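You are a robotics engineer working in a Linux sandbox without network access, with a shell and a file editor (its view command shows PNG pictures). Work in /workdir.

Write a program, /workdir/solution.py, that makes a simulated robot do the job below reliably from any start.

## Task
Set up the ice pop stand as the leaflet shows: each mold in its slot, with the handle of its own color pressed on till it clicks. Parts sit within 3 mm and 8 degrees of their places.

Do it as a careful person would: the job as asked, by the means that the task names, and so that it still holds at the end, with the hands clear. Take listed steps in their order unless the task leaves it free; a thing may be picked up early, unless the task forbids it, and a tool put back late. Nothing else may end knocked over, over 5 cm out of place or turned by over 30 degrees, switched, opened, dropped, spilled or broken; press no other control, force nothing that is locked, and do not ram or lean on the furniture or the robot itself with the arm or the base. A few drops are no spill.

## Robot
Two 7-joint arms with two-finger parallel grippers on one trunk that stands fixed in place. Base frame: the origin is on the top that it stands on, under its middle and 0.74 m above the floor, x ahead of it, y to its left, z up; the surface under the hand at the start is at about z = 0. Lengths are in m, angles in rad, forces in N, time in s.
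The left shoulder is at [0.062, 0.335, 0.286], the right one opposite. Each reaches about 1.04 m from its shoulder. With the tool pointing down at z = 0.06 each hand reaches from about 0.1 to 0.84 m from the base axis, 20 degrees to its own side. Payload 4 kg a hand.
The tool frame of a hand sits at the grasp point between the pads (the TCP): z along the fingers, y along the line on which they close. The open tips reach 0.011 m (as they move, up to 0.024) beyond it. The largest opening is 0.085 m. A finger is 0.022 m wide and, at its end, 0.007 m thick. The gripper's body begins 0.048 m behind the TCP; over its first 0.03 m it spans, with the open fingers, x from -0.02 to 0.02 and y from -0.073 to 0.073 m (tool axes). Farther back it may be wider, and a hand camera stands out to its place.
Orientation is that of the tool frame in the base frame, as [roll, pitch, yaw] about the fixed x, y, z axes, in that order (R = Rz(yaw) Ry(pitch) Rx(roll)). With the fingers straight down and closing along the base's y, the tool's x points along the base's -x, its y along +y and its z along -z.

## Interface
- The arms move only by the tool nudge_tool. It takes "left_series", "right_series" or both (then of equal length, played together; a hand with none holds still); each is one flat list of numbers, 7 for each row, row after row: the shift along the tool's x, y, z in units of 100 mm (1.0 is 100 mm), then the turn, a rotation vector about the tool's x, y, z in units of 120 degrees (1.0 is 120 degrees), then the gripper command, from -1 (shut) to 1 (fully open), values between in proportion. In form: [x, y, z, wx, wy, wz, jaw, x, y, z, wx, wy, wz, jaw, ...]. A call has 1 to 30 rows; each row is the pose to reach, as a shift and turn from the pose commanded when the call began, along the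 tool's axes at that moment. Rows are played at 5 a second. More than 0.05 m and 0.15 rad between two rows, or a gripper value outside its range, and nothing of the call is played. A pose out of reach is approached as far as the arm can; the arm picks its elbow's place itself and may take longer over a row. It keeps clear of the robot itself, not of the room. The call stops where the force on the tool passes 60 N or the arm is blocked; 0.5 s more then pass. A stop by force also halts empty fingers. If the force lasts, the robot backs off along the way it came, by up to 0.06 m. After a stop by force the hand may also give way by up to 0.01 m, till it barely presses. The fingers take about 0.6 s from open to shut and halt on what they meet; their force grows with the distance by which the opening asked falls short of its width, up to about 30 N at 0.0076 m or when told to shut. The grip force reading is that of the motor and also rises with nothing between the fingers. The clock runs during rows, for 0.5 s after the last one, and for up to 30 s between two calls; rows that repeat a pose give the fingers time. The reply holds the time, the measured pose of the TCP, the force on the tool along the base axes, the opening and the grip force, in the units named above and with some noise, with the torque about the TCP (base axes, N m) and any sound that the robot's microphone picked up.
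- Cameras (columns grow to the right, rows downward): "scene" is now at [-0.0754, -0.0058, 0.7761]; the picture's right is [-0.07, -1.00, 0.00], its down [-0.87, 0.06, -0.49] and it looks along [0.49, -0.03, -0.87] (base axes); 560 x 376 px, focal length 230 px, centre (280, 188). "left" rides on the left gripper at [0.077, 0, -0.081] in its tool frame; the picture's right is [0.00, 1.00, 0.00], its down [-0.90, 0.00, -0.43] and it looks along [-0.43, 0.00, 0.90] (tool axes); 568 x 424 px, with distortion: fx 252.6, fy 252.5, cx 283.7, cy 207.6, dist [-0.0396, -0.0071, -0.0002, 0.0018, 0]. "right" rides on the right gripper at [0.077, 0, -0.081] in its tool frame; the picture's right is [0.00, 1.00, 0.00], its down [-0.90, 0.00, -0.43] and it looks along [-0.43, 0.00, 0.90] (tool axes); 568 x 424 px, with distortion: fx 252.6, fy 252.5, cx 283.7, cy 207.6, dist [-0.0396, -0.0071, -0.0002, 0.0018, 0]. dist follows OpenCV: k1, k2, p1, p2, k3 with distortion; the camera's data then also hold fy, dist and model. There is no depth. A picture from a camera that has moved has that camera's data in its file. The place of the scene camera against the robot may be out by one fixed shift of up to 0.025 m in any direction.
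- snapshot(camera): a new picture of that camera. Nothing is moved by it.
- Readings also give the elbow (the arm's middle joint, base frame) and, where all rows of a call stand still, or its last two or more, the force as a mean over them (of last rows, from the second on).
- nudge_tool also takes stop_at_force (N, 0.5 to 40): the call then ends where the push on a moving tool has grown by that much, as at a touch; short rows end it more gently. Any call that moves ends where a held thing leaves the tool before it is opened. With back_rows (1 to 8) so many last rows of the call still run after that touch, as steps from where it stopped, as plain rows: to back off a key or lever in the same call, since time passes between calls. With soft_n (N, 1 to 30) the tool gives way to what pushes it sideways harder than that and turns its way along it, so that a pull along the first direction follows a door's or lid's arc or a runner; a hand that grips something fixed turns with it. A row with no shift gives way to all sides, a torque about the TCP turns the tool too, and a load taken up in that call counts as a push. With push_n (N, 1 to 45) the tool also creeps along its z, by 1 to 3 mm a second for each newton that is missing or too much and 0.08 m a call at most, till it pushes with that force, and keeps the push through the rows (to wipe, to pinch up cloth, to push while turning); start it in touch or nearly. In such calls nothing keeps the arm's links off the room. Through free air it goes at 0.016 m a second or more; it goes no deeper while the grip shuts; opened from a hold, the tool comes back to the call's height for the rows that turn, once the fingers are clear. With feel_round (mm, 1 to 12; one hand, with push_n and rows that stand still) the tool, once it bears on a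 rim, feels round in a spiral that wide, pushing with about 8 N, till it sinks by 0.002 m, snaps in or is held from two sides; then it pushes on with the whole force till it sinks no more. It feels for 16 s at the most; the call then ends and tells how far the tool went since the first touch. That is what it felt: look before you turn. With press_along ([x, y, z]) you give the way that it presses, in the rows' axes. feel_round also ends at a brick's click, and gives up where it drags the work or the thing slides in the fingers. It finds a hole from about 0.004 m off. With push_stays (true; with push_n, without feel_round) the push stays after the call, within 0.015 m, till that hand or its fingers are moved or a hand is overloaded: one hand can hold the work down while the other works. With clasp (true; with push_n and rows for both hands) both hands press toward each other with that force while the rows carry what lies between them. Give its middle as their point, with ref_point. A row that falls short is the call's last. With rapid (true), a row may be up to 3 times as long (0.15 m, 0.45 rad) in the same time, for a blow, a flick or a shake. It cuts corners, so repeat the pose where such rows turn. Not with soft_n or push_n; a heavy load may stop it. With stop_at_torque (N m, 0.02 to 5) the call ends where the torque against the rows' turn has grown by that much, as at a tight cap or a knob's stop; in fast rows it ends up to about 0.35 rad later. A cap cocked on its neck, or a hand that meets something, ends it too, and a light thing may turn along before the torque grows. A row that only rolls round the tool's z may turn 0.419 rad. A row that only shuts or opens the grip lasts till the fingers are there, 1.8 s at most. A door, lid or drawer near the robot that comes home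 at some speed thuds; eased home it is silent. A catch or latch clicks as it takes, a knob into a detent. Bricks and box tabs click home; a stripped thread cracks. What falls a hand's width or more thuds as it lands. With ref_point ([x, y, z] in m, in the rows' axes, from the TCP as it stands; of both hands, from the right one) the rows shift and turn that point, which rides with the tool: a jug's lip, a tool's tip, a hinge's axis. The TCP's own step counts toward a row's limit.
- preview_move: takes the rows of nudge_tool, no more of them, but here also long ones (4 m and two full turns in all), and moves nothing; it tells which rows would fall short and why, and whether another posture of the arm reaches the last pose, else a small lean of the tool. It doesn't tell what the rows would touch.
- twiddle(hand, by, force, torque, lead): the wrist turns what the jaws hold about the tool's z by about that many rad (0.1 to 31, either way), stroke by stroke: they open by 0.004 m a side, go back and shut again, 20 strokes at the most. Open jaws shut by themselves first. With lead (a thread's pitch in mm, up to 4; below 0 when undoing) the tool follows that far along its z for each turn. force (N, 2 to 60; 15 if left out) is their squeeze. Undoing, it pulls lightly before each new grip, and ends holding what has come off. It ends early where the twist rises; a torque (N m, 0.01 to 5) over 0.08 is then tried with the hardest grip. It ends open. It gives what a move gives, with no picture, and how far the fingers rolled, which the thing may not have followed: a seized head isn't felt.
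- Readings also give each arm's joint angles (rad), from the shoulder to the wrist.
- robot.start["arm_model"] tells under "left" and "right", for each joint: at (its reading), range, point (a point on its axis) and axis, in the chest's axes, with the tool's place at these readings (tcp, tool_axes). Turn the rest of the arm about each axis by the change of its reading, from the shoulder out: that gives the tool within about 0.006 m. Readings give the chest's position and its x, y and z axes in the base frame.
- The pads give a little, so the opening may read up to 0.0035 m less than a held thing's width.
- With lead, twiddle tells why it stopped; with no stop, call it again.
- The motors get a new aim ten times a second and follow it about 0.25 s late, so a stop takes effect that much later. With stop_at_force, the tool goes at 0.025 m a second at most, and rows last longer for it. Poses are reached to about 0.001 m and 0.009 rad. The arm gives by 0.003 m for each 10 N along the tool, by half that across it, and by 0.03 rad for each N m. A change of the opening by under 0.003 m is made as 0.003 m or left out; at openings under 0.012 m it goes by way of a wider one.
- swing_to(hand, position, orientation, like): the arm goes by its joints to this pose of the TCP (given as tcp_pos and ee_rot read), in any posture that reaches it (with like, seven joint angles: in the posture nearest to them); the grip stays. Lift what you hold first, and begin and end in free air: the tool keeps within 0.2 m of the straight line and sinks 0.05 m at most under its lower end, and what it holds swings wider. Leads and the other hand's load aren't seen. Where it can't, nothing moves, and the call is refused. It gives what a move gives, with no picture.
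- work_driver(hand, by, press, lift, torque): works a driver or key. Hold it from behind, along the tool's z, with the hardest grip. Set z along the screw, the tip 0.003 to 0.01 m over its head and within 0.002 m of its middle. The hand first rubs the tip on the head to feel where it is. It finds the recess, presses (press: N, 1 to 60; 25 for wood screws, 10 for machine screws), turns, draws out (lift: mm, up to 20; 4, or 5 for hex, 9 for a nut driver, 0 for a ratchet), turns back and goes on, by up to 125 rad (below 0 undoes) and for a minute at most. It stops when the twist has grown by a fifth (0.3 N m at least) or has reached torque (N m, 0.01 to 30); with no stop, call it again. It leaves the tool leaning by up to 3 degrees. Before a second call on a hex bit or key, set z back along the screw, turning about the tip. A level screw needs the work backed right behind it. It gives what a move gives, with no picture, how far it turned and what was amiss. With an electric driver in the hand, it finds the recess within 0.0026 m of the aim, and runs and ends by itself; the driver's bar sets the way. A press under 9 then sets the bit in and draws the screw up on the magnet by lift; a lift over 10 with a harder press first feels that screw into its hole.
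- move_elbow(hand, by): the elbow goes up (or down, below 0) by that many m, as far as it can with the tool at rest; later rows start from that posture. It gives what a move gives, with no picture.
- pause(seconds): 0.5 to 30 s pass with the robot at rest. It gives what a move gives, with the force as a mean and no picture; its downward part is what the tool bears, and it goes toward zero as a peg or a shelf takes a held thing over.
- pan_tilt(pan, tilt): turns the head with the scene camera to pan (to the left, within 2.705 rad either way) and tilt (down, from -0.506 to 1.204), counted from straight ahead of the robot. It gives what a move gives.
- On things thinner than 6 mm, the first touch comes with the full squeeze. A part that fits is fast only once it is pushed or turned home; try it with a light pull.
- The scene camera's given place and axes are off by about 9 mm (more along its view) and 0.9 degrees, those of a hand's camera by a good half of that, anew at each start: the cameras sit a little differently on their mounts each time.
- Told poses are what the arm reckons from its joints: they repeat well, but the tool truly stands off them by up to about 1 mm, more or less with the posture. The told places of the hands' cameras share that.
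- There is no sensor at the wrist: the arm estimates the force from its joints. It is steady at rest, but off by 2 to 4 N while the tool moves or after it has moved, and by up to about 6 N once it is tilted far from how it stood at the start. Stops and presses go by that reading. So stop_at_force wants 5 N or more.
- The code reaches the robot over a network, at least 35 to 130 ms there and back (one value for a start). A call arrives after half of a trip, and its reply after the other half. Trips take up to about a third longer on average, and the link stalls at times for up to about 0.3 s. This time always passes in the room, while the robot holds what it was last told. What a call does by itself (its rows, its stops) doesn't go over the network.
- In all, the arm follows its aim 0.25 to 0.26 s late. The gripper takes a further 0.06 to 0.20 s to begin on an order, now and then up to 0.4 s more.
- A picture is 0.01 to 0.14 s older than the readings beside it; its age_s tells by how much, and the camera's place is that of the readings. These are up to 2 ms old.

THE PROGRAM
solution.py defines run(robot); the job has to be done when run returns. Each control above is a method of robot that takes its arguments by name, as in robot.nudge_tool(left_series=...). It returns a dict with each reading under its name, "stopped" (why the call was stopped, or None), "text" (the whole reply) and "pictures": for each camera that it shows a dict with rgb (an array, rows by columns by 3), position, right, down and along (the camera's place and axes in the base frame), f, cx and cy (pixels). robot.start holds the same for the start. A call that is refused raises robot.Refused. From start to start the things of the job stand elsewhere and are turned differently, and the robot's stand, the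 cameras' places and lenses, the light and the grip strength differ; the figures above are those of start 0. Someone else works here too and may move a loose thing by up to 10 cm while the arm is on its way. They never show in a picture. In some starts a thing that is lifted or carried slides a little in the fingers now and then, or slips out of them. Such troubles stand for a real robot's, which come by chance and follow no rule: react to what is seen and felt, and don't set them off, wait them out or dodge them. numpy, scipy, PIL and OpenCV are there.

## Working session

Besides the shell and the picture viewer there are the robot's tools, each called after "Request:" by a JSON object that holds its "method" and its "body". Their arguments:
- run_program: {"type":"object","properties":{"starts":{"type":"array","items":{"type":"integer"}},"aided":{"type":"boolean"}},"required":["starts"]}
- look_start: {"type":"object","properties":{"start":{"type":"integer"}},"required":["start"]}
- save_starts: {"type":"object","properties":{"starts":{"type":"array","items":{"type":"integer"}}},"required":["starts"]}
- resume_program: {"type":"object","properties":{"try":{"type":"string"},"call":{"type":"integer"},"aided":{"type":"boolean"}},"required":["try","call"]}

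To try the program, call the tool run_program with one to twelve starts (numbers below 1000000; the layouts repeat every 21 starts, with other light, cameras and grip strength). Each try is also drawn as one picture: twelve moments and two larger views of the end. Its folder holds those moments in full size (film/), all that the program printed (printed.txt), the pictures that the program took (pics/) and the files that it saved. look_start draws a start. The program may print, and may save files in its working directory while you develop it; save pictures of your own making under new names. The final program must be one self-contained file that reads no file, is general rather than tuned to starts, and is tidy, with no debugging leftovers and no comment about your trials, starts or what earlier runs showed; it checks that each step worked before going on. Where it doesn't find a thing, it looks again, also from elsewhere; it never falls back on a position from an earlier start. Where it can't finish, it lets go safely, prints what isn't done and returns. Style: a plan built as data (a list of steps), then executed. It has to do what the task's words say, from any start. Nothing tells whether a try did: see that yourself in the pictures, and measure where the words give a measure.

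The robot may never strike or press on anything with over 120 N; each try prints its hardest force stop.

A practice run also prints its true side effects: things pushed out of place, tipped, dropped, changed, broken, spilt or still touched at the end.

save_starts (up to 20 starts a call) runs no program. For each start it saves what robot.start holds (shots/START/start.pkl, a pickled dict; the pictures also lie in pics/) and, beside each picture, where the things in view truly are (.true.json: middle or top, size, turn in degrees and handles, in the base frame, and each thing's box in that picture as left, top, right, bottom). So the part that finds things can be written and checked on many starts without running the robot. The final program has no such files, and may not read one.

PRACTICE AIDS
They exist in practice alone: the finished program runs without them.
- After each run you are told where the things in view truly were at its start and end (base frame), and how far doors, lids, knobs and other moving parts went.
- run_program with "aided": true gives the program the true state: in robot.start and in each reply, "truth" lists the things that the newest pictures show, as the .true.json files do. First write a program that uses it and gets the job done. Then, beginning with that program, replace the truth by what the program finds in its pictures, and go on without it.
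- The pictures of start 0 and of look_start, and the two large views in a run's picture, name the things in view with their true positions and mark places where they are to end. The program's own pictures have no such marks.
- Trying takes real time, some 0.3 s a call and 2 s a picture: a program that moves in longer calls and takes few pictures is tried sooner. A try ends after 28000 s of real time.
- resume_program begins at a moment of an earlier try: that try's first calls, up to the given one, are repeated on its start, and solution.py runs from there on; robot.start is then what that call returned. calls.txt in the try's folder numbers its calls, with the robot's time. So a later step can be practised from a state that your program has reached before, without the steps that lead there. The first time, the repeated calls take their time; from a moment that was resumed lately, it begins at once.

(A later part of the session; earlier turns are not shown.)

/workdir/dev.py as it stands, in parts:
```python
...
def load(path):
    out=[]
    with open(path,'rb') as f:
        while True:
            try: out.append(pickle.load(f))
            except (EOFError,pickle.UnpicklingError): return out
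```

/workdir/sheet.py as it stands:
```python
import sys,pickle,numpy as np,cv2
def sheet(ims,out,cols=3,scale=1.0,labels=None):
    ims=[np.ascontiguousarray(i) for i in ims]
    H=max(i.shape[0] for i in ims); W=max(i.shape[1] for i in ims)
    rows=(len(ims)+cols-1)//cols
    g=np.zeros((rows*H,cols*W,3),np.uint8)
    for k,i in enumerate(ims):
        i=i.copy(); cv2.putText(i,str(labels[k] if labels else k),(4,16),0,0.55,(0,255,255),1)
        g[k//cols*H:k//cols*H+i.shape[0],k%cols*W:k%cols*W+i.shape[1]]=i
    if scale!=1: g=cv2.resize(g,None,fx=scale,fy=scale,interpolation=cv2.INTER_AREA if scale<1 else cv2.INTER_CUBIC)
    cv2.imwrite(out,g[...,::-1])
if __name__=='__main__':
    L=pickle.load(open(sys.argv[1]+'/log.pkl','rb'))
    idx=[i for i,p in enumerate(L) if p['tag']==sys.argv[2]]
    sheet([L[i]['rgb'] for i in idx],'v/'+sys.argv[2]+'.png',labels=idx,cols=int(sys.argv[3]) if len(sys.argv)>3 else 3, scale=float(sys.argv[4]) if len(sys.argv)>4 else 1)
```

Request:
{"method": "run_program", "body": {"starts": [2,3,4,5,6,7,8,9,10,11,12,13], "aided": true}}

```text
start 2: the program ran to its end; ended at 123 s after 53 calls; force stops 0; side effects: none; picture: runs/009_start2/film.png
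truly, at the start (base frame, m): ice pop mold middle [0.384, 0.358, 0.045], turned -92.0 degrees; ice pop mold middle [0.228, 0.407, 0.041], turned 103.0 degrees; ice pop mold middle [0.354, 0.208, 0.045], turned -124.0 degrees; ice pop mold middle [0.276, 0.334, 0.045], turned -69.0 degrees; ice pop mold middle [0.138, 0.247, 0.041], turned 90.0 degrees; ice pop mold middle [0.383, 0.306, 0.045], turned -176.0 degrees; ice pop handle middle [0.372, -0.298, 0.055], turned -90.0 degrees; ice pop handle middle [0.209, -0.455, 0.019], turned 37.0 degrees; ice pop handle middle [0.265, -0.364, 0.022], turned 102.0 degrees; ice pop handle middle [0.359, -0.409, 0.023], turned 5.0 degrees; ice pop handle middle [0.372, -0.21, 0.055], turned -90.0 degrees; ice pop handle middle [0.3, -0.262, 0.023], turned 29.0 degrees; leaflet middle [0.58, -0.013, 0.133], turned -90.0 degrees; parts tray middle [0.339, 0.272, 0.007], turned -92.0 degrees; ice pop stand middle [0.315, -0.013, 0.024], turned -90.0 degrees; parts tray middle [0.33, -0.298, 0.018], turned -90.0 degrees
truly, at the end (base frame, m): ice pop mold middle [0.384, 0.358, 0.045], turned -92.0 degrees; ice pop mold middle [0.228, 0.407, 0.041], turned 103.0 degrees; ice pop mold middle [0.354, 0.208, 0.045], turned -124.0 degrees; ice pop mold middle [0.276, 0.334, 0.045], turned -69.0 degrees; ice pop mold middle [0.138, 0.247, 0.041], turned 90.0 degrees; ice pop mold middle [0.383, 0.306, 0.045], turned -176.0 degrees; ice pop handle middle [0.372, -0.298, 0.055], turned -90.0 degrees; ice pop handle middle [0.209, -0.455, 0.019], turned 37.0 degrees; ice pop handle middle [0.265, -0.364, 0.022], turned 102.0 degrees; ice pop handle middle [0.359, -0.409, 0.023], turned 5.0 degrees; ice pop handle middle [0.372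, -0.21, 0.055], turned -90.0 degrees; ice pop handle middle [0.3, -0.262, 0.023], turned 29.0 degrees; parts tray middle [0.33, -0.298, 0.018], turned -90.0 degrees; parts tray middle [0.339, 0.272, 0.007], turned -92.0 degrees
left [ 3.468 -2.876 13.345  0.349 -0.173 -0.228] [315.194 -12.279] -0.16 [0.923 0.949 0.972 0.963] [0.953 0.918 0.878] 16.7 1.2
47.9 2.3
right [ 1.005 -0.27   2.913  0.048  0.133  0.276] [315.441 -12.609] -0.29 [0.96  0.97  0.958 0.961] [0.976 0.957 0.922] 66.4 1.2
120.4 2.5

start 3: the program ran to its end; ended at 149 s after 55 calls; force stops 0; side effects: none; picture: runs/009_start3/film.png
truly, at the start (base frame, m): ice pop mold middle [0.372, 0.46, 0.045], turned -90.0 degrees; ice pop mold middle [0.169, 0.378, 0.041], turned -94.0 degrees; ice pop mold middle [0.332, 0.281, 0.045], turned 90.0 degrees; ice pop mold middle [0.279, 0.408, 0.045], turned -176.0 degrees; ice pop mold middle [0.165, 0.285, 0.041], turned 176.0 degrees; ice pop mold middle [0.372, 0.372, 0.045], turned -90.0 degrees; ice pop handle middle [0.372, -0.198, 0.055], turned -90.0 degrees; ice pop handle middle [0.257, -0.358, 0.019], turned -60.0 degrees; ice pop handle middle [0.221, -0.199, 0.014], turned 109.0 degrees; ice pop handle middle [0.308, -0.212, 0.023], turned 124.0 degrees; ice pop handle middle [0.351, -0.135, 0.023], turned 11.0 degrees; ice pop handle middle [0.212, -0.118, 0.019], turned 175.0 degrees; leaflet middle [0.576, 0.07, 0.133], turned -82.0 degrees; parts tray middle [0.33, -0.198, 0.018], turned -90.0 degrees; parts tray middle [0.33, 0.372, 0.007], turned -90.0 degrees; ice pop stand middle [0.315, 0.087, 0.024], turned -90.0 degrees
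truly, at the end (base frame, m): ice pop mold middle [0.372, 0.46, 0.045], turned -90.0 degrees; ice pop mold middle [0.169, 0.378, 0.041], turned -94.0 degrees; ice pop mold middle [0.332, 0.281, 0.045], turned 90.0 degrees; ice pop mold middle [0.279, 0.408, 0.045], turned -176.0 degrees; ice pop mold middle [0.165, 0.285, 0.041], turned 176.0 degrees; ice pop mold middle [0.372, 0.372, 0.045], turned -90.0 degrees; ice pop handle middle [0.372, -0.198, 0.055], turned -90.0 degrees; ice pop handle middle [0.257, -0.358, 0.019], turned -60.0 degrees; ice pop handle middle [0.221, -0.199, 0.014], turned 109.0 degrees; ice pop handle middle [0.308, -0.212, 0.023], turned 124.0 degrees; ice pop handle middle [0.351, -0.135, 0.023], turned 11.0 degrees; ice pop handle middle [0.212, -0.118, 0.019], turned 175.0 degrees; parts tray middle [0.33, 0.372, 0.007], turned -90.0 degrees; parts tray middle [0.33, -0.198, 0.018], turned -90.0 degrees; ice pop stand middle [0.315, 0.087, 0.024], turned -90.0 degrees
left [ 2.434 -0.15   2.14  -0.024  0.735 -0.401] [314.855  87.164] 1.3 [0.948 0.972 0.968 0.961] [0.831 0.745 0.659] 27.1 1.1
72.6 2.0
right [ 4.169 -0.233  2.063  0.22   0.296 -0.454] [315.373  86.579] 0.38 [0.968 0.971 0.972 0.957] [0.929 0.878 0.792] 92.2 1.0
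145.7 1.9

start 4: the program ran to its end; ended at 162 s after 52 calls; force stops 0; side effects: none; picture: runs/009_start4/film.png
truly, at the start (base frame, m): ice pop mold middle [0.374, 0.277, 0.045], turned -91.0 degrees; ice pop mold middle [0.265, 0.302, 0.045], turned 74.0 degrees; ice pop mold middle [0.33, 0.1, 0.045], turned 180.0 degrees; ice pop mold middle [0.125, 0.141, 0.041], turned -157.0 degrees; ice pop mold middle [0.288, 0.191, 0.045], turned -91.0 degrees; ice pop mold middle [0.372, 0.189, 0.045], turned -91.0 degrees; ice pop handle middle [0.344, -0.296, 0.023], turned -83.0 degrees; ice pop handle middle [0.288, -0.486, 0.055], turned -90.0 degrees; ice pop handle middle [0.233, -0.578, 0.019], turned -105.0 degrees; ice pop handle middle [0.385, -0.552, 0.017], turned 164.0 degrees; ice pop handle middle [0.303, -0.417, 0.023], turned 6.0 degrees; ice pop handle middle [0.22, -0.421, 0.019], turned -39.0 degrees; parts tray middle [0.33, -0.398, 0.018], turned -90.0 degrees; leaflet middle [0.579, -0.162, 0.133], turned -82.0 degrees; ice pop stand middle [0.315, -0.113, 0.024], turned -90.0 degrees; parts tray middle [0.33, 0.19, 0.007], turned -91.0 degrees
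truly, at the end (base frame, m): ice pop mold middle [0.374, 0.277, 0.045], turned -91.0 degrees; ice pop mold middle [0.265, 0.302, 0.045], turned 74.0 degrees; ice pop mold middle [0.33, 0.1, 0.045], turned 180.0 degrees; ice pop mold middle [0.125, 0.141, 0.041], turned -157.0 degrees; ice pop mold middle [0.288, 0.191, 0.045], turned -91.0 degrees; ice pop mold middle [0.372, 0.189, 0.045], turned -91.0 degrees; ice pop handle middle [0.344, -0.296, 0.023], turned -83.0 degrees; ice pop handle middle [0.288, -0.486, 0.055], turned -90.0 degrees; ice pop handle middle [0.233, -0.578, 0.019], turned -105.0 degrees; ice pop handle middle [0.385, -0.552, 0.017], turned 164.0 degrees; ice pop handle middle [0.303, -0.417, 0.023], turned 6.0 degrees; ice pop handle middle [0.22, -0.421, 0.019], turned -39.0 degrees; parts tray middle [0.33, -0.398, 0.018], turned -90.0 degrees; parts tray middle [0.33, 0.19, 0.007], turned -91.0 degrees
left [  1.263   0.899 -12.434  -0.147   0.282  -0.033] [ 314.241 -113.849] -0.28 [0.939 0.951 0.972 0.944] [0.808 0.757 0.702] 22.1 1.0
71.3 1.9
right [-2.296 -1.708 13.431 -0.424  0.042 -0.206] [ 314.904 -113.3  ] 0.22 [0.971 0.953 0.935 0.922] [0.922 0.875 0.792] 97.3 1.1
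155.0 2.1

start 5: the program ran to its end; ended at 136 s after 52 calls; force stops 0; side effects: none; picture: runs/009_start5/film.png
truly, at the start (base frame, m): ice pop mold middle [0.372, 0.46, 0.045], turned -90.0 degrees; ice pop mold middle [0.347, 0.261, 0.045], turned -81.0 degrees; ice pop mold middle [0.203, 0.464, 0.041], turned 115.0 degrees; ice pop mold middle [0.226, 0.395, 0.041], turned 110.0 degrees; ice pop mold middle [0.307, 0.333, 0.045], turned -2.0 degrees; ice pop handle middle [0.322, -0.189, 0.023], turned 147.0 degrees; ice pop handle middle [0.276, -0.383, 0.019], turned 172.0 degrees; ice pop handle middle [0.113, -0.187, 0.019], turned 19.0 degrees; ice pop handle middle [0.392, -0.211, 0.022], turned 116.0 degrees; ice pop handle middle [0.372, -0.11, 0.055], turned -90.0 degrees; ice pop handle middle [0.224, -0.15, 0.019], turned -72.0 degrees; ice pop stand middle [0.315, 0.087, 0.024], turned -90.0 degrees; leaflet middle [0.576, 0.11, 0.133], turned -87.0 degrees; parts tray middle [0.33, 0.372, 0.007], turned -90.0 degrees; parts tray middle [0.33, -0.198, 0.018], turned -90.0 degrees
truly, at the end (base frame, m): ice pop mold middle [0.372, 0.46, 0.045], turned -90.0 degrees; ice pop mold middle [0.113, 0.421, 0.041], turned -6.0 degrees; ice pop mold middle [0.347, 0.261, 0.045], turned -81.0 degrees; ice pop mold middle [0.203, 0.464, 0.041], turned 115.0 degrees; ice pop mold middle [0.226, 0.395, 0.041], turned 110.0 degrees; ice pop mold middle [0.307, 0.333, 0.045], turned -2.0 degrees; ice pop handle middle [0.322, -0.189, 0.023], turned 147.0 degrees; ice pop handle middle [0.276, -0.383, 0.019], turned 172.0 degrees; ice pop handle middle [0.113, -0.187, 0.019], turned 19.0 degrees; ice pop handle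 middle [0.392, -0.211, 0.022], turned 116.0 degrees; ice pop handle middle [0.372, -0.11, 0.055], turned -90.0 degrees; ice pop handle middle [0.224, -0.15, 0.019], turned -72.0 degrees; parts tray middle [0.33, -0.198, 0.018], turned -90.0 degrees; parts tray middle [0.33, 0.372, 0.007], turned -90.0 degrees
left [-1.17   1.932  3.765 -0.103  0.171 -0.33 ] [314.79   86.723] 0.57 [0.97  0.972 0.969 0.971] [0.835 0.776 0.678] 33.2 1.0
64.2 1.9
right [-3.06   0.582 -2.416 -0.376  0.064 -0.653] [315.103  86.743] 0.4 [0.969 0.971 0.972 0.971] [0.878 0.835 0.757] 81.8 1.0
131.9 1.9

start 6: the program ran to its end; ended at 121 s after 52 calls; force stops 0; side effects: none; picture: runs/009_start6/film.png
truly, at the start (base frame, m): ice pop mold middle [0.398, 0.239, 0.045], turned 94.0 degrees; ice pop mold middle [0.205, 0.247, 0.041], turned -76.0 degrees; ice pop mold middle [0.333, 0.238, 0.045], turned -96.0 degrees; ice pop mold middle [0.184, 0.134, 0.041], turned 120.0 degrees; ice pop mold middle [0.292, 0.352, 0.041], turned 143.0 degrees; ice pop mold middle [0.372, 0.172, 0.045], turned -90.0 degrees; ice pop handle middle [0.34, -0.447, 0.018], turned -176.0 degrees; ice pop handle middle [0.299, -0.585, 0.019], turned -14.0 degrees; ice pop handle middle [0.315, -0.5, 0.022], turned 94.0 degrees; ice pop handle middle [0.398, -0.462, 0.023], turned -95.0 degrees; ice pop handle middle [0.393, -0.357, 0.023], turned -130.0 degrees; ice pop handle middle [0.212, -0.382, 0.019], turned -95.0 degrees; leaflet middle [0.58, -0.13, 0.133], turned -89.0 degrees; parts tray middle [0.33, -0.398, 0.018], turned -90.0 degrees; ice pop stand middle [0.315, -0.113, 0.024], turned -90.0 degrees; parts tray middle [0.33, 0.172, 0.007], turned -90.0 degrees
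truly, at the end (base frame, m): ice pop mold middle [0.398, 0.239, 0.045], turned 94.0 degrees; ice pop mold middle [0.205, 0.247, 0.041], turned -76.0 degrees; ice pop mold middle [0.333, 0.238, 0.045], turned -96.0 degrees; ice pop mold middle [0.184, 0.134, 0.041], turned 120.0 degrees; ice pop mold middle [0.292, 0.352, 0.041], turned 143.0 degrees; ice pop mold middle [0.372, 0.172, 0.045], turned -90.0 degrees; ice pop handle middle [0.34, -0.447, 0.018], turned -176.0 degrees; ice pop handle middle [0.299, -0.585, 0.019], turned -14.0 degrees; ice pop handle middle [0.315, -0.5, 0.022], turned 94.0 degrees; ice pop handle middle [0.398, -0.462, 0.023], turned -95.0 degrees; ice pop handle middle [0.393, -0.357, 0.023], turned -130.0 degrees; ice pop handle middle [0.212, -0.382, 0.019], turned -95.0 degrees; parts tray middle [0.33, -0.398, 0.018], turned -90.0 degrees; parts tray middle [0.33, 0.172, 0.007], turned -90.0 degrees
left [-1.455  3.515  4.543 -0.168  0.033 -0.18 ] [ 314.932 -113.78 ] 0.41 [0.968 0.972 0.966 0.963] [0.976 0.957 0.898] 20.2 1.1
58.8 2.0
right [ 2.92   3.595 -6.29   0.033 -0.017  0.57 ] [ 314.898 -113.31 ] -0.03 [0.969 0.749 0.972 0.971] [0.839 0.82  0.761] 77.1 1.0
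116.6 2.0

start 7: the program ran to its end; ended at 145 s after 55 calls; force stops 0; side effects: none; picture: runs/009_start7/film.png
truly, at the start (base frame, m): ice pop mold middle [0.333, 0.432, 0.045], turned 163.0 degrees; ice pop mold middle [0.165, 0.337, 0.041], turned 155.0 degrees; ice pop mold middle [0.372, 0.284, 0.045], turned -90.0 degrees; ice pop mold middle [0.288, 0.284, 0.045], turned -90.0 degrees; ice pop mold middle [0.288, 0.372, 0.045], turned -90.0 degrees; ice pop mold middle [0.372, 0.372, 0.045], turned -90.0 degrees; ice pop handle middle [0.366, -0.241, 0.022], turned -127.0 degrees; ice pop handle middle [0.239, -0.37, 0.014], turned 112.0 degrees; ice pop handle middle [0.196, -0.137, 0.019], turned -71.0 degrees; ice pop handle middle [0.37, -0.32, 0.023], turned -161.0 degrees; ice pop handle middle [0.36, -0.083, 0.024], turned -167.0 degrees; ice pop handle middle [0.274, -0.135, 0.055], turned -79.0 degrees; leaflet middle [0.577, 0.137, 0.133], turned -94.0 degrees; parts tray middle [0.333, -0.212, 0.018], turned -78.0 degrees; ice pop stand middle [0.315, 0.087, 0.024], turned -90.0 degrees; parts tray middle [0.33, 0.372, 0.007], turned -90.0 degrees
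truly, at the end (base frame, m): ice pop mold middle [0.333, 0.432, 0.045], turned 163.0 degrees; ice pop mold middle [0.165, 0.337, 0.041], turned 155.0 degrees; ice pop mold middle [0.372, 0.284, 0.045], turned -90.0 degrees; ice pop mold middle [0.288, 0.284, 0.045], turned -90.0 degrees; ice pop mold middle [0.288, 0.372, 0.045], turned -90.0 degrees; ice pop mold middle [0.372, 0.372, 0.045], turned -90.0 degrees; ice pop handle middle [0.366, -0.241, 0.022], turned -127.0 degrees; ice pop handle middle [0.239, -0.37, 0.014], turned 112.0 degrees; ice pop handle middle [0.196, -0.137, 0.019], turned -71.0 degrees; ice pop handle middle [0.37, -0.32, 0.023], turned -161.0 degrees; ice pop handle middle [0.36, -0.083, 0.024], turned -167.0 degrees; ice pop handle middle [0.274, -0.135, 0.055], turned -79.0 degrees; parts tray middle [0.33, 0.372, 0.007], turned -90.0 degrees; parts tray middle [0.333, -0.212, 0.018], turned -78.0 degrees; leaflet middle [0.577, 0.137, 0.133], turned -94.0 degrees; ice pop stand middle [0.315, 0.087, 0.024], turned -90.0 degrees
left [-0.938  7.159  0.417 -0.324  0.111  0.561] [315.167  87.404] -0.07 [0.963 0.968 0.971 0.958] [0.949 0.929 0.878] 19.3 1.2
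64.0 2.4
right [ 2.686  0.642 -4.311  0.16   0.899  0.072] [315.058  86.847] 0.07 [0.969 0.963 0.972 0.951] [0.969 0.933 0.914] 83.9 1.2
140.7 2.4

start 8: the program ran to its end; ended at 126 s after 50 calls; force stops 0; side effects: none; picture: runs/009_start8/film.png
truly, at the start (base frame, m): ice pop mold middle [0.367, 0.351, 0.045], turned -90.0 degrees; ice pop mold middle [0.228, 0.45, 0.041], turned -55.0 degrees; ice pop mold middle [0.314, 0.182, 0.045], turned -64.0 degrees; ice pop mold middle [0.13, 0.227, 0.041], turned -133.0 degrees; ice pop mold middle [0.183, 0.347, 0.041], turned -142.0 degrees; ice pop mold middle [0.332, 0.266, 0.045], turned -61.0 degrees; ice pop handle middle [0.312, -0.311, 0.023], turned 5.0 degrees; ice pop handle middle [0.29, -0.383, 0.055], turned -87.0 degrees; ice pop handle middle [0.249, -0.463, 0.019], turned -135.0 degrees; ice pop handle middle [0.396, -0.359, 0.022], turned -100.0 degrees; ice pop handle middle [0.327, -0.21, 0.023], turned 42.0 degrees; ice pop handle middle [0.228, -0.361, 0.014], turned 90.0 degrees; parts tray middle [0.327, -0.293, 0.018], turned -87.0 degrees; leaflet middle [0.58, -0.042, 0.133], turned -91.0 degrees; parts tray middle [0.325, 0.263, 0.007], turned -90.0 degrees; ice pop stand middle [0.315, -0.013, 0.024], turned -90.0 degrees
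truly, at the end (base frame, m): ice pop mold middle [0.367, 0.351, 0.045], turned -90.0 degrees; ice pop mold middle [0.228, 0.45, 0.041], turned -55.0 degrees; ice pop mold middle [0.314, 0.182, 0.045], turned -64.0 degrees; ice pop mold middle [0.13, 0.227, 0.041], turned -133.0 degrees; ice pop mold middle [0.183, 0.347, 0.041], turned -142.0 degrees; ice pop mold middle [0.332, 0.266, 0.045], turned -61.0 degrees; ice pop handle middle [0.312, -0.311, 0.023], turned 5.0 degrees; ice pop handle middle [0.29, -0.383, 0.055], turned -87.0 degrees; ice pop handle middle [0.249, -0.463, 0.019], turned -135.0 degrees; ice pop handle middle [0.396, -0.359, 0.022], turned -100.0 degrees; ice pop handle middle [0.327, -0.21, 0.023], turned 42.0 degrees; ice pop handle middle [0.228, -0.361, 0.014], turned 90.0 degrees; parts tray middle [0.327, -0.293, 0.018], turned -87.0 degrees; parts tray middle [0.325, 0.263, 0.007], turned -90.0 degrees
left [ 1.68   3.521 -3.613  0.163  0.031  0.125] [314.637 -12.476] -0.18 [0.961 0.971 0.972 0.955] [0.922 0.886 0.827] 18.6 1.1
58.3 2.3
right [ 4.186  4.396 -2.224 -0.395  0.782  0.661] [314.967 -11.789] -0.14 [0.957 0.97  0.972 0.97 ] [1.    1.    0.992] 76.9 1.2
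122.9 2.4

start 9: the program ran to its end; ended at 141 s after 54 calls; force stops 0; side effects: none; picture: runs/009_start9/film.png
truly, at the start (base frame, m): ice pop mold middle [0.372, 0.26, 0.045], turned -90.0 degrees; ice pop mold middle [0.188, 0.09, 0.041], turned 65.0 degrees; ice pop mold middle [0.372, 0.084, 0.045], turned -90.0 degrees; ice pop mold middle [0.192, 0.267, 0.041], turned -17.0 degrees; ice pop mold middle [0.202, 0.175, 0.041], turned -125.0 degrees; ice pop mold middle [0.372, 0.172, 0.045], turned -90.0 degrees; ice pop handle middle [0.346, -0.396, 0.023], turned -151.0 degrees; ice pop handle middle [0.29, -0.516, 0.021], turned 140.0 degrees; ice pop handle middle [0.215, -0.381, 0.014], turned 53.0 degrees; ice pop handle middle [0.386, -0.553, 0.014], turned -174.0 degrees; ice pop handle middle [0.342, -0.315, 0.023], turned -151.0 degrees; ice pop handle middle [0.288, -0.31, 0.055], turned -90.0 degrees; leaflet middle [0.578, -0.119, 0.133], turned -86.0 degrees; parts tray middle [0.33, -0.398, 0.018], turned -90.0 degrees; parts tray middle [0.33, 0.172, 0.007], turned -90.0 degrees; ice pop stand middle [0.315, -0.113, 0.024], turned -90.0 degrees
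truly, at the end (base frame, m): ice pop mold middle [0.372, 0.26, 0.045], turned -90.0 degrees; ice pop mold middle [0.188, 0.09, 0.041], turned 65.0 degrees; ice pop mold middle [0.372, 0.084, 0.045], turned -90.0 degrees; ice pop mold middle [0.192, 0.267, 0.041], turned -17.0 degrees; ice pop mold middle [0.202, 0.175, 0.041], turned -125.0 degrees; ice pop mold middle [0.372, 0.172, 0.045], turned -90.0 degrees; ice pop handle middle [0.346, -0.396, 0.023], turned -151.0 degrees; ice pop handle middle [0.29, -0.516, 0.021], turned 140.0 degrees; ice pop handle middle [0.215, -0.381, 0.014], turned 53.0 degrees; ice pop handle middle [0.386, -0.553, 0.014], turned -174.0 degrees; ice pop handle middle [0.342, -0.315, 0.023], turned -151.0 degrees; ice pop handle middle [0.288, -0.31, 0.055], turned -90.0 degrees; parts tray middle [0.33, -0.398, 0.018], turned -90.0 degrees; parts tray middle [0.33, 0.172, 0.007], turned -90.0 degrees; ice pop stand middle [0.315, -0.113, 0.024], turned -90.0 degrees; leaflet middle [0.578, -0.119, 0.133], turned -86.0 degrees
left [ 0.098 -0.74  -9.459  0.008 -0.376 -0.135] [ 316.113 -112.505] 0.29 [0.972 0.97  0.969 0.972] [0.961 0.906 0.839] 23.6 1.1
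71.5 2.0
right [ 5.877  4.186 -1.274  0.041  0.498 -0.496] [ 315.022 -113.35 ] 0.34 [0.963 0.962 0.972 0.968] [0.922 0.871 0.8  ] 91.8 1.0
138.4 2.0

start 10: the program ran to its end; ended at 130 s after 54 calls; force stops 0; side effects: none; picture: runs/009_start10/film.png
truly, at the start (base frame, m): ice pop mold middle [0.328, 0.235, 0.045], turned -90.0 degrees; ice pop mold middle [0.136, 0.134, 0.041], turned 172.0 degrees; ice pop mold middle [0.372, 0.084, 0.045], turned -90.0 degrees; ice pop mold middle [0.174, 0.32, 0.041], turned -77.0 degrees; ice pop mold middle [0.206, 0.083, 0.041], turned 129.0 degrees; ice pop mold middle [0.372, 0.172, 0.045], turned -90.0 degrees; ice pop handle middle [0.362, -0.405, 0.055], turned -93.0 degrees; ice pop handle middle [0.212, -0.386, 0.019], turned -32.0 degrees; ice pop handle middle [0.448, -0.511, 0.019], turned 93.0 degrees; ice pop handle middle [0.338, -0.281, 0.024], turned 169.0 degrees; ice pop handle middle [0.255, -0.576, 0.014], turned -166.0 degrees; leaflet middle [0.579, -0.141, 0.133], turned -79.0 degrees; parts tray middle [0.33, 0.172, 0.007], turned -90.0 degrees; parts tray middle [0.32, -0.403, 0.018], turned -93.0 degrees; ice pop stand middle [0.315, -0.113, 0.024], turned -90.0 degrees
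truly, at the end (base frame, m): ice pop mold middle [0.328, 0.235, 0.045], turned -90.0 degrees; ice pop mold middle [0.136, 0.134, 0.041], turned 172.0 degrees; ice pop mold middle [0.372, 0.084, 0.045], turned -90.0 degrees; ice pop mold middle [0.174, 0.32, 0.041], turned -77.0 degrees; ice pop mold middle [0.206, 0.083, 0.041], turned 129.0 degrees; ice pop mold middle [0.372, 0.172, 0.045], turned -90.0 degrees; ice pop handle middle [0.362, -0.405, 0.055], turned -93.0 degrees; ice pop handle middle [0.182, -0.488, 0.019], turned -77.0 degrees; ice pop handle middle [0.212, -0.386, 0.019], turned -32.0 degrees; ice pop handle middle [0.448, -0.511, 0.019], turned 93.0 degrees; ice pop handle middle [0.338, -0.281, 0.024], turned 169.0 degrees; ice pop handle middle [0.255, -0.576, 0.014], turned -166.0 degrees; parts tray middle [0.32, -0.403, 0.018], turned -93.0 degrees; parts tray middle [0.33, 0.172, 0.007], turned -90.0 degrees; ice pop stand middle [0.315, -0.113, 0.024], turned -90.0 degrees
left [ -3.811  -1.489 -10.183  -0.264   0.372  -0.656] [ 314.468 -112.964] 0.22 [0.969 0.965 0.972 0.927] [0.91  0.863 0.773] 18.7 1.0
53.8 1.9
right [ 0.549  0.95  -0.61  -0.321 -0.184 -0.366] [ 314.696 -113.072] 0.47 [0.972 0.961 0.958 0.958] [0.914 0.867 0.749] 79.4 1.1
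125.3 2.1

start 11: the program ran to its end; ended at 129 s after 53 calls; force stops 0; side effects: none; picture: runs/009_start11/film.png
truly, at the start (base frame, m): ice pop mold middle [0.372, 0.41, 0.045], turned -90.0 degrees; ice pop mold middle [0.271, 0.367, 0.045], turned 16.0 degrees; ice pop mold middle [0.378, 0.268, 0.045], turned 176.0 degrees; ice pop mold middle [0.23, 0.508, 0.041], turned -31.0 degrees; ice pop mold middle [0.177, 0.265, 0.041], turned -76.0 degrees; ice pop mold middle [0.372, 0.322, 0.045], turned -90.0 degrees; ice pop handle middle [0.399, -0.352, 0.023], turned 102.0 degrees; ice pop handle middle [0.283, -0.432, 0.019], turned -131.0 degrees; ice pop handle middle [0.3, -0.131, 0.028], turned 122.0 degrees; ice pop handle middle [0.317, -0.329, 0.023], turned 67.0 degrees; ice pop handle middle [0.442, -0.304, 0.019], turned -150.0 degrees; ice pop handle middle [0.13, -0.179, 0.019], turned 157.0 degrees; parts tray middle [0.33, 0.322, 0.007], turned -90.0 degrees; leaflet middle [0.58, 0.098, 0.133], turned -97.0 degrees; ice pop stand middle [0.315, 0.037, 0.024], turned -90.0 degrees; parts tray middle [0.33, -0.248, 0.018], turned -90.0 degrees
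truly, at the end (base frame, m): ice pop mold middle [0.372, 0.41, 0.045], turned -90.0 degrees; ice pop mold middle [0.271, 0.367, 0.045], turned 16.0 degrees; ice pop mold middle [0.378, 0.268, 0.045], turned 176.0 degrees; ice pop mold middle [0.23, 0.508, 0.041], turned -31.0 degrees; ice pop mold middle [0.177, 0.265, 0.041], turned -76.0 degrees; ice pop mold middle [0.372, 0.322, 0.045], turned -90.0 degrees; ice pop handle middle [0.399, -0.352, 0.023], turned 102.0 degrees; ice pop handle middle [0.283, -0.432, 0.019], turned -131.0 degrees; ice pop handle middle [0.3, -0.131, 0.028], turned 122.0 degrees; ice pop handle middle [0.317, -0.329, 0.023], turned 67.0 degrees; ice pop handle middle [0.442, -0.304, 0.019], turned -150.0 degrees; ice pop handle middle [0.13, -0.179, 0.019], turned 157.0 degrees; parts tray middle [0.33, 0.322, 0.007], turned -90.0 degrees; parts tray middle [0.33, -0.248, 0.018], turned -90.0 degrees
left [-3.363  3.472 -6.154 -0.034 -0.036 -0.571] [314.841  36.497] 0.05 [0.958 0.972 0.913 0.969] [0.969 0.914 0.831] 25.5 1.2
57.9 2.3
right [-3.277 -1.397 -1.724  0.022  0.837 -1.616] [313.94   36.223] 2.05 [0.92  0.912 0.838 0.947] [0.835 0.792 0.714] 81.0 1.2
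125.4 2.4

start 12: the program ran to its end; ended at 142 s after 54 calls; force stops 0; side effects: none; picture: runs/009_start12/film.png
truly, at the start (base frame, m): ice pop mold middle [0.375, 0.275, 0.045], turned -88.0 degrees; ice pop mold middle [0.189, 0.183, 0.041], turned 31.0 degrees; ice pop mold middle [0.381, 0.099, 0.045], turned -88.0 degrees; ice pop mold middle [0.297, 0.096, 0.045], turned -88.0 degrees; ice pop mold middle [0.227, 0.323, 0.041], turned 164.0 degrees; ice pop mold middle [0.329, 0.178, 0.045], turned -66.0 degrees; ice pop handle middle [0.403, -0.4, 0.024], turned 98.0 degrees; ice pop handle middle [0.198, -0.371, 0.014], turned 72.0 degrees; ice pop handle middle [0.231, -0.529, 0.014], turned 102.0 degrees; ice pop handle middle [0.574, -0.512, 0.019], turned -98.0 degrees; ice pop handle middle [0.34, -0.317, 0.023], turned 168.0 degrees; ice pop handle middle [0.294, -0.447, 0.022], turned -122.0 degrees; leaflet middle [0.578, -0.153, 0.133], turned -93.0 degrees; parts tray middle [0.331, -0.387, 0.018], turned -90.0 degrees; parts tray middle [0.336, 0.186, 0.007], turned -88.0 degrees; ice pop stand middle [0.315, -0.113, 0.024], turned -90.0 degrees
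truly, at the end (base frame, m): ice pop mold middle [0.375, 0.275, 0.045], turned -88.0 degrees; ice pop mold middle [0.189, 0.183, 0.041], turned 31.0 degrees; ice pop mold middle [0.381, 0.099, 0.045], turned -88.0 degrees; ice pop mold middle [0.297, 0.096, 0.045], turned -88.0 degrees; ice pop mold middle [0.227, 0.323, 0.041], turned 164.0 degrees; ice pop mold middle [0.329, 0.178, 0.045], turned -66.0 degrees; ice pop handle middle [0.403, -0.4, 0.024], turned 98.0 degrees; ice pop handle middle [0.198, -0.371, 0.014], turned 72.0 degrees; ice pop handle middle [0.231, -0.529, 0.014], turned 102.0 degrees; ice pop handle middle [0.574, -0.512, 0.019], turned -98.0 degrees; ice pop handle middle [0.34, -0.317, 0.023], turned 168.0 degrees; ice pop handle middle [0.294, -0.447, 0.022], turned -122.0 degrees; parts tray middle [0.331, -0.387, 0.018], turned -90.0 degrees; parts tray middle [0.336, 0.186, 0.007], turned -88.0 degrees
left [ 0.146 -2.111  3.937  0.521  0.089 -0.374] [ 314.611 -113.076] -0.15 [0.969 0.971 0.972 0.787] [0.867 0.82  0.753] 20.8 0.9
61.8 1.8
right [ 2.509 -0.112 -8.867 -0.257 -0.289  0.311] [ 314.683 -112.477] -0.04 [0.972 0.966 0.969 0.899] [0.855 0.851 0.773] 84.1 1.1
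137.6 2.0

start 13: the program ran to its end; ended at 133 s after 52 calls; force stops 0; side effects: none; picture: runs/009_start13/film.png
truly, at the start (base frame, m): ice pop mold middle [0.375, 0.307, 0.045], turned -87.0 degrees; ice pop mold middle [0.193, 0.374, 0.041], turned -38.0 degrees; ice pop mold middle [0.383, 0.131, 0.045], turned -87.0 degrees; ice pop mold middle [0.208, 0.213, 0.041], turned 130.0 degrees; ice pop mold middle [0.134, 0.215, 0.041], turned 110.0 degrees; ice pop mold middle [0.327, 0.214, 0.045], turned 69.0 degrees; ice pop handle middle [0.372, -0.348, 0.055], turned -90.0 degrees; ice pop handle middle [0.178, -0.504, 0.019], turned -1.0 degrees; ice pop handle middle [0.232, -0.373, 0.017], turned 84.0 degrees; ice pop handle middle [0.402, -0.452, 0.023], turned -80.0 degrees; ice pop handle middle [0.391, -0.247, 0.023], turned 78.0 degrees; ice pop handle middle [0.317, -0.403, 0.026], turned 0.0 degrees; leaflet middle [0.574, -0.046, 0.133], turned -95.0 degrees; ice pop stand middle [0.315, -0.063, 0.024], turned -90.0 degrees; parts tray middle [0.337, 0.217, 0.007], turned -87.0 degrees; parts tray middle [0.33, -0.348, 0.018], turned -90.0 degrees
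truly, at the end (base frame, m): ice pop mold middle [0.375, 0.307, 0.045], turned -87.0 degrees; ice pop mold middle [0.193, 0.374, 0.041], turned -38.0 degrees; ice pop mold middle [0.383, 0.131, 0.045], turned -87.0 degrees; ice pop mold middle [0.208, 0.213, 0.041], turned 130.0 degrees; ice pop mold middle [0.134, 0.215, 0.041], turned 110.0 degrees; ice pop mold middle [0.327, 0.214, 0.045], turned 69.0 degrees; ice pop handle middle [0.372, -0.348, 0.055], turned -90.0 degrees; ice pop handle middle [0.178, -0.504, 0.019], turned -1.0 degrees; ice pop handle middle [0.232, -0.373, 0.017], turned 84.0 degrees; ice pop handle middle [0.402, -0.452, 0.023], turned -80.0 degrees; ice pop handle middle [0.391, -0.247, 0.023], turned 78.0 degrees; ice pop handle middle [0.317, -0.403, 0.026], turned 0.0 degrees; parts tray middle [0.33, -0.348, 0.018], turned -90.0 degrees; parts tray middle [0.337, 0.217, 0.007], turned -87.0 degrees
left [-0.016 -1.441  2.799 -0.083  0.231 -0.427] [315.56  -63.418] 0.53 [0.971 0.962 0.798 0.952] [0.918 0.867 0.733] 18.8 1.0
64.1 1.9
right [  0.285   3.215 -10.194  -0.399  -0.112   0.354] [315.466 -62.705] -0.36 [0.966 0.971 0.964 0.963] [0.722 0.663 0.58 ] 82.2 1.0
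129.0 2.0
```

```bash
ls -la /workdir/runs/008_start1
```

```text
total 37532
drwxr-xr-x  4 agent agent     4096 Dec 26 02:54 .
drwxr-xr-x 20 agent agent     4096 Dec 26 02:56 ..
-rw-r--r--  1 agent agent 19425450 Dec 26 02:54 calls.pkl
-rw-r--r--  1 agent agent     1029 Jan  1  1970 calls.txt
-rw-r--r--  1 agent agent 17354299 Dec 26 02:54 data.pkl
drwxr-xr-x  2 agent agent     4096 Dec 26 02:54 film
-rw-r--r--  1 agent agent  1618942 Jan  1  1970 film.png
drwxr-xr-x  2 agent agent     4096 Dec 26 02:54 pics
-rw-r--r--  1 agent agent      279 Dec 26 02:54 printed.txt
-rw-r--r--  1 agent agent     2199 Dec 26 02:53 solution.py
```

```bash
cd /workdir; df -h . | tail -1; rm -f runs/00[89]*/calls.pkl; cat > data.py <<'E'
from core import *
import pickle,glob,re
from sheet import sheet
np.set_printoptions(precision=2,suppress=True,linewidth=170)
RUNS=sorted(glob.glob('runs/00[89]_start*'),key=lambda s:int(s.split('start')[1]))
def get(run):
    d=pickle.load(open(run+'/data.pkl','rb'))
    for _,v in d['views']:
        v.u8=v.rgb; v.rgb=v.rgb/np.float32(255); v.pale=cv2.GaussianBlur(v.rgb.min(2),(0,0),0.6)
    return d
E
python3 - <<'E'
from data import *
ims=[];lab=[]
for r in RUNS:
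    d=get(r)
    for h in('left','right'):
        V=[v for t,v in d['views'] if t=='near' and v.camera.name==h]
        ims.append(V[0].u8[:330,40:530]); lab.append(r.split('_')[1]+h)
sheet(ims,'v/a.png',cols=5,labels=lab,scale=0.8)
E
```

```text
/dev/vda        252G  2.3G   79G   3% /
```

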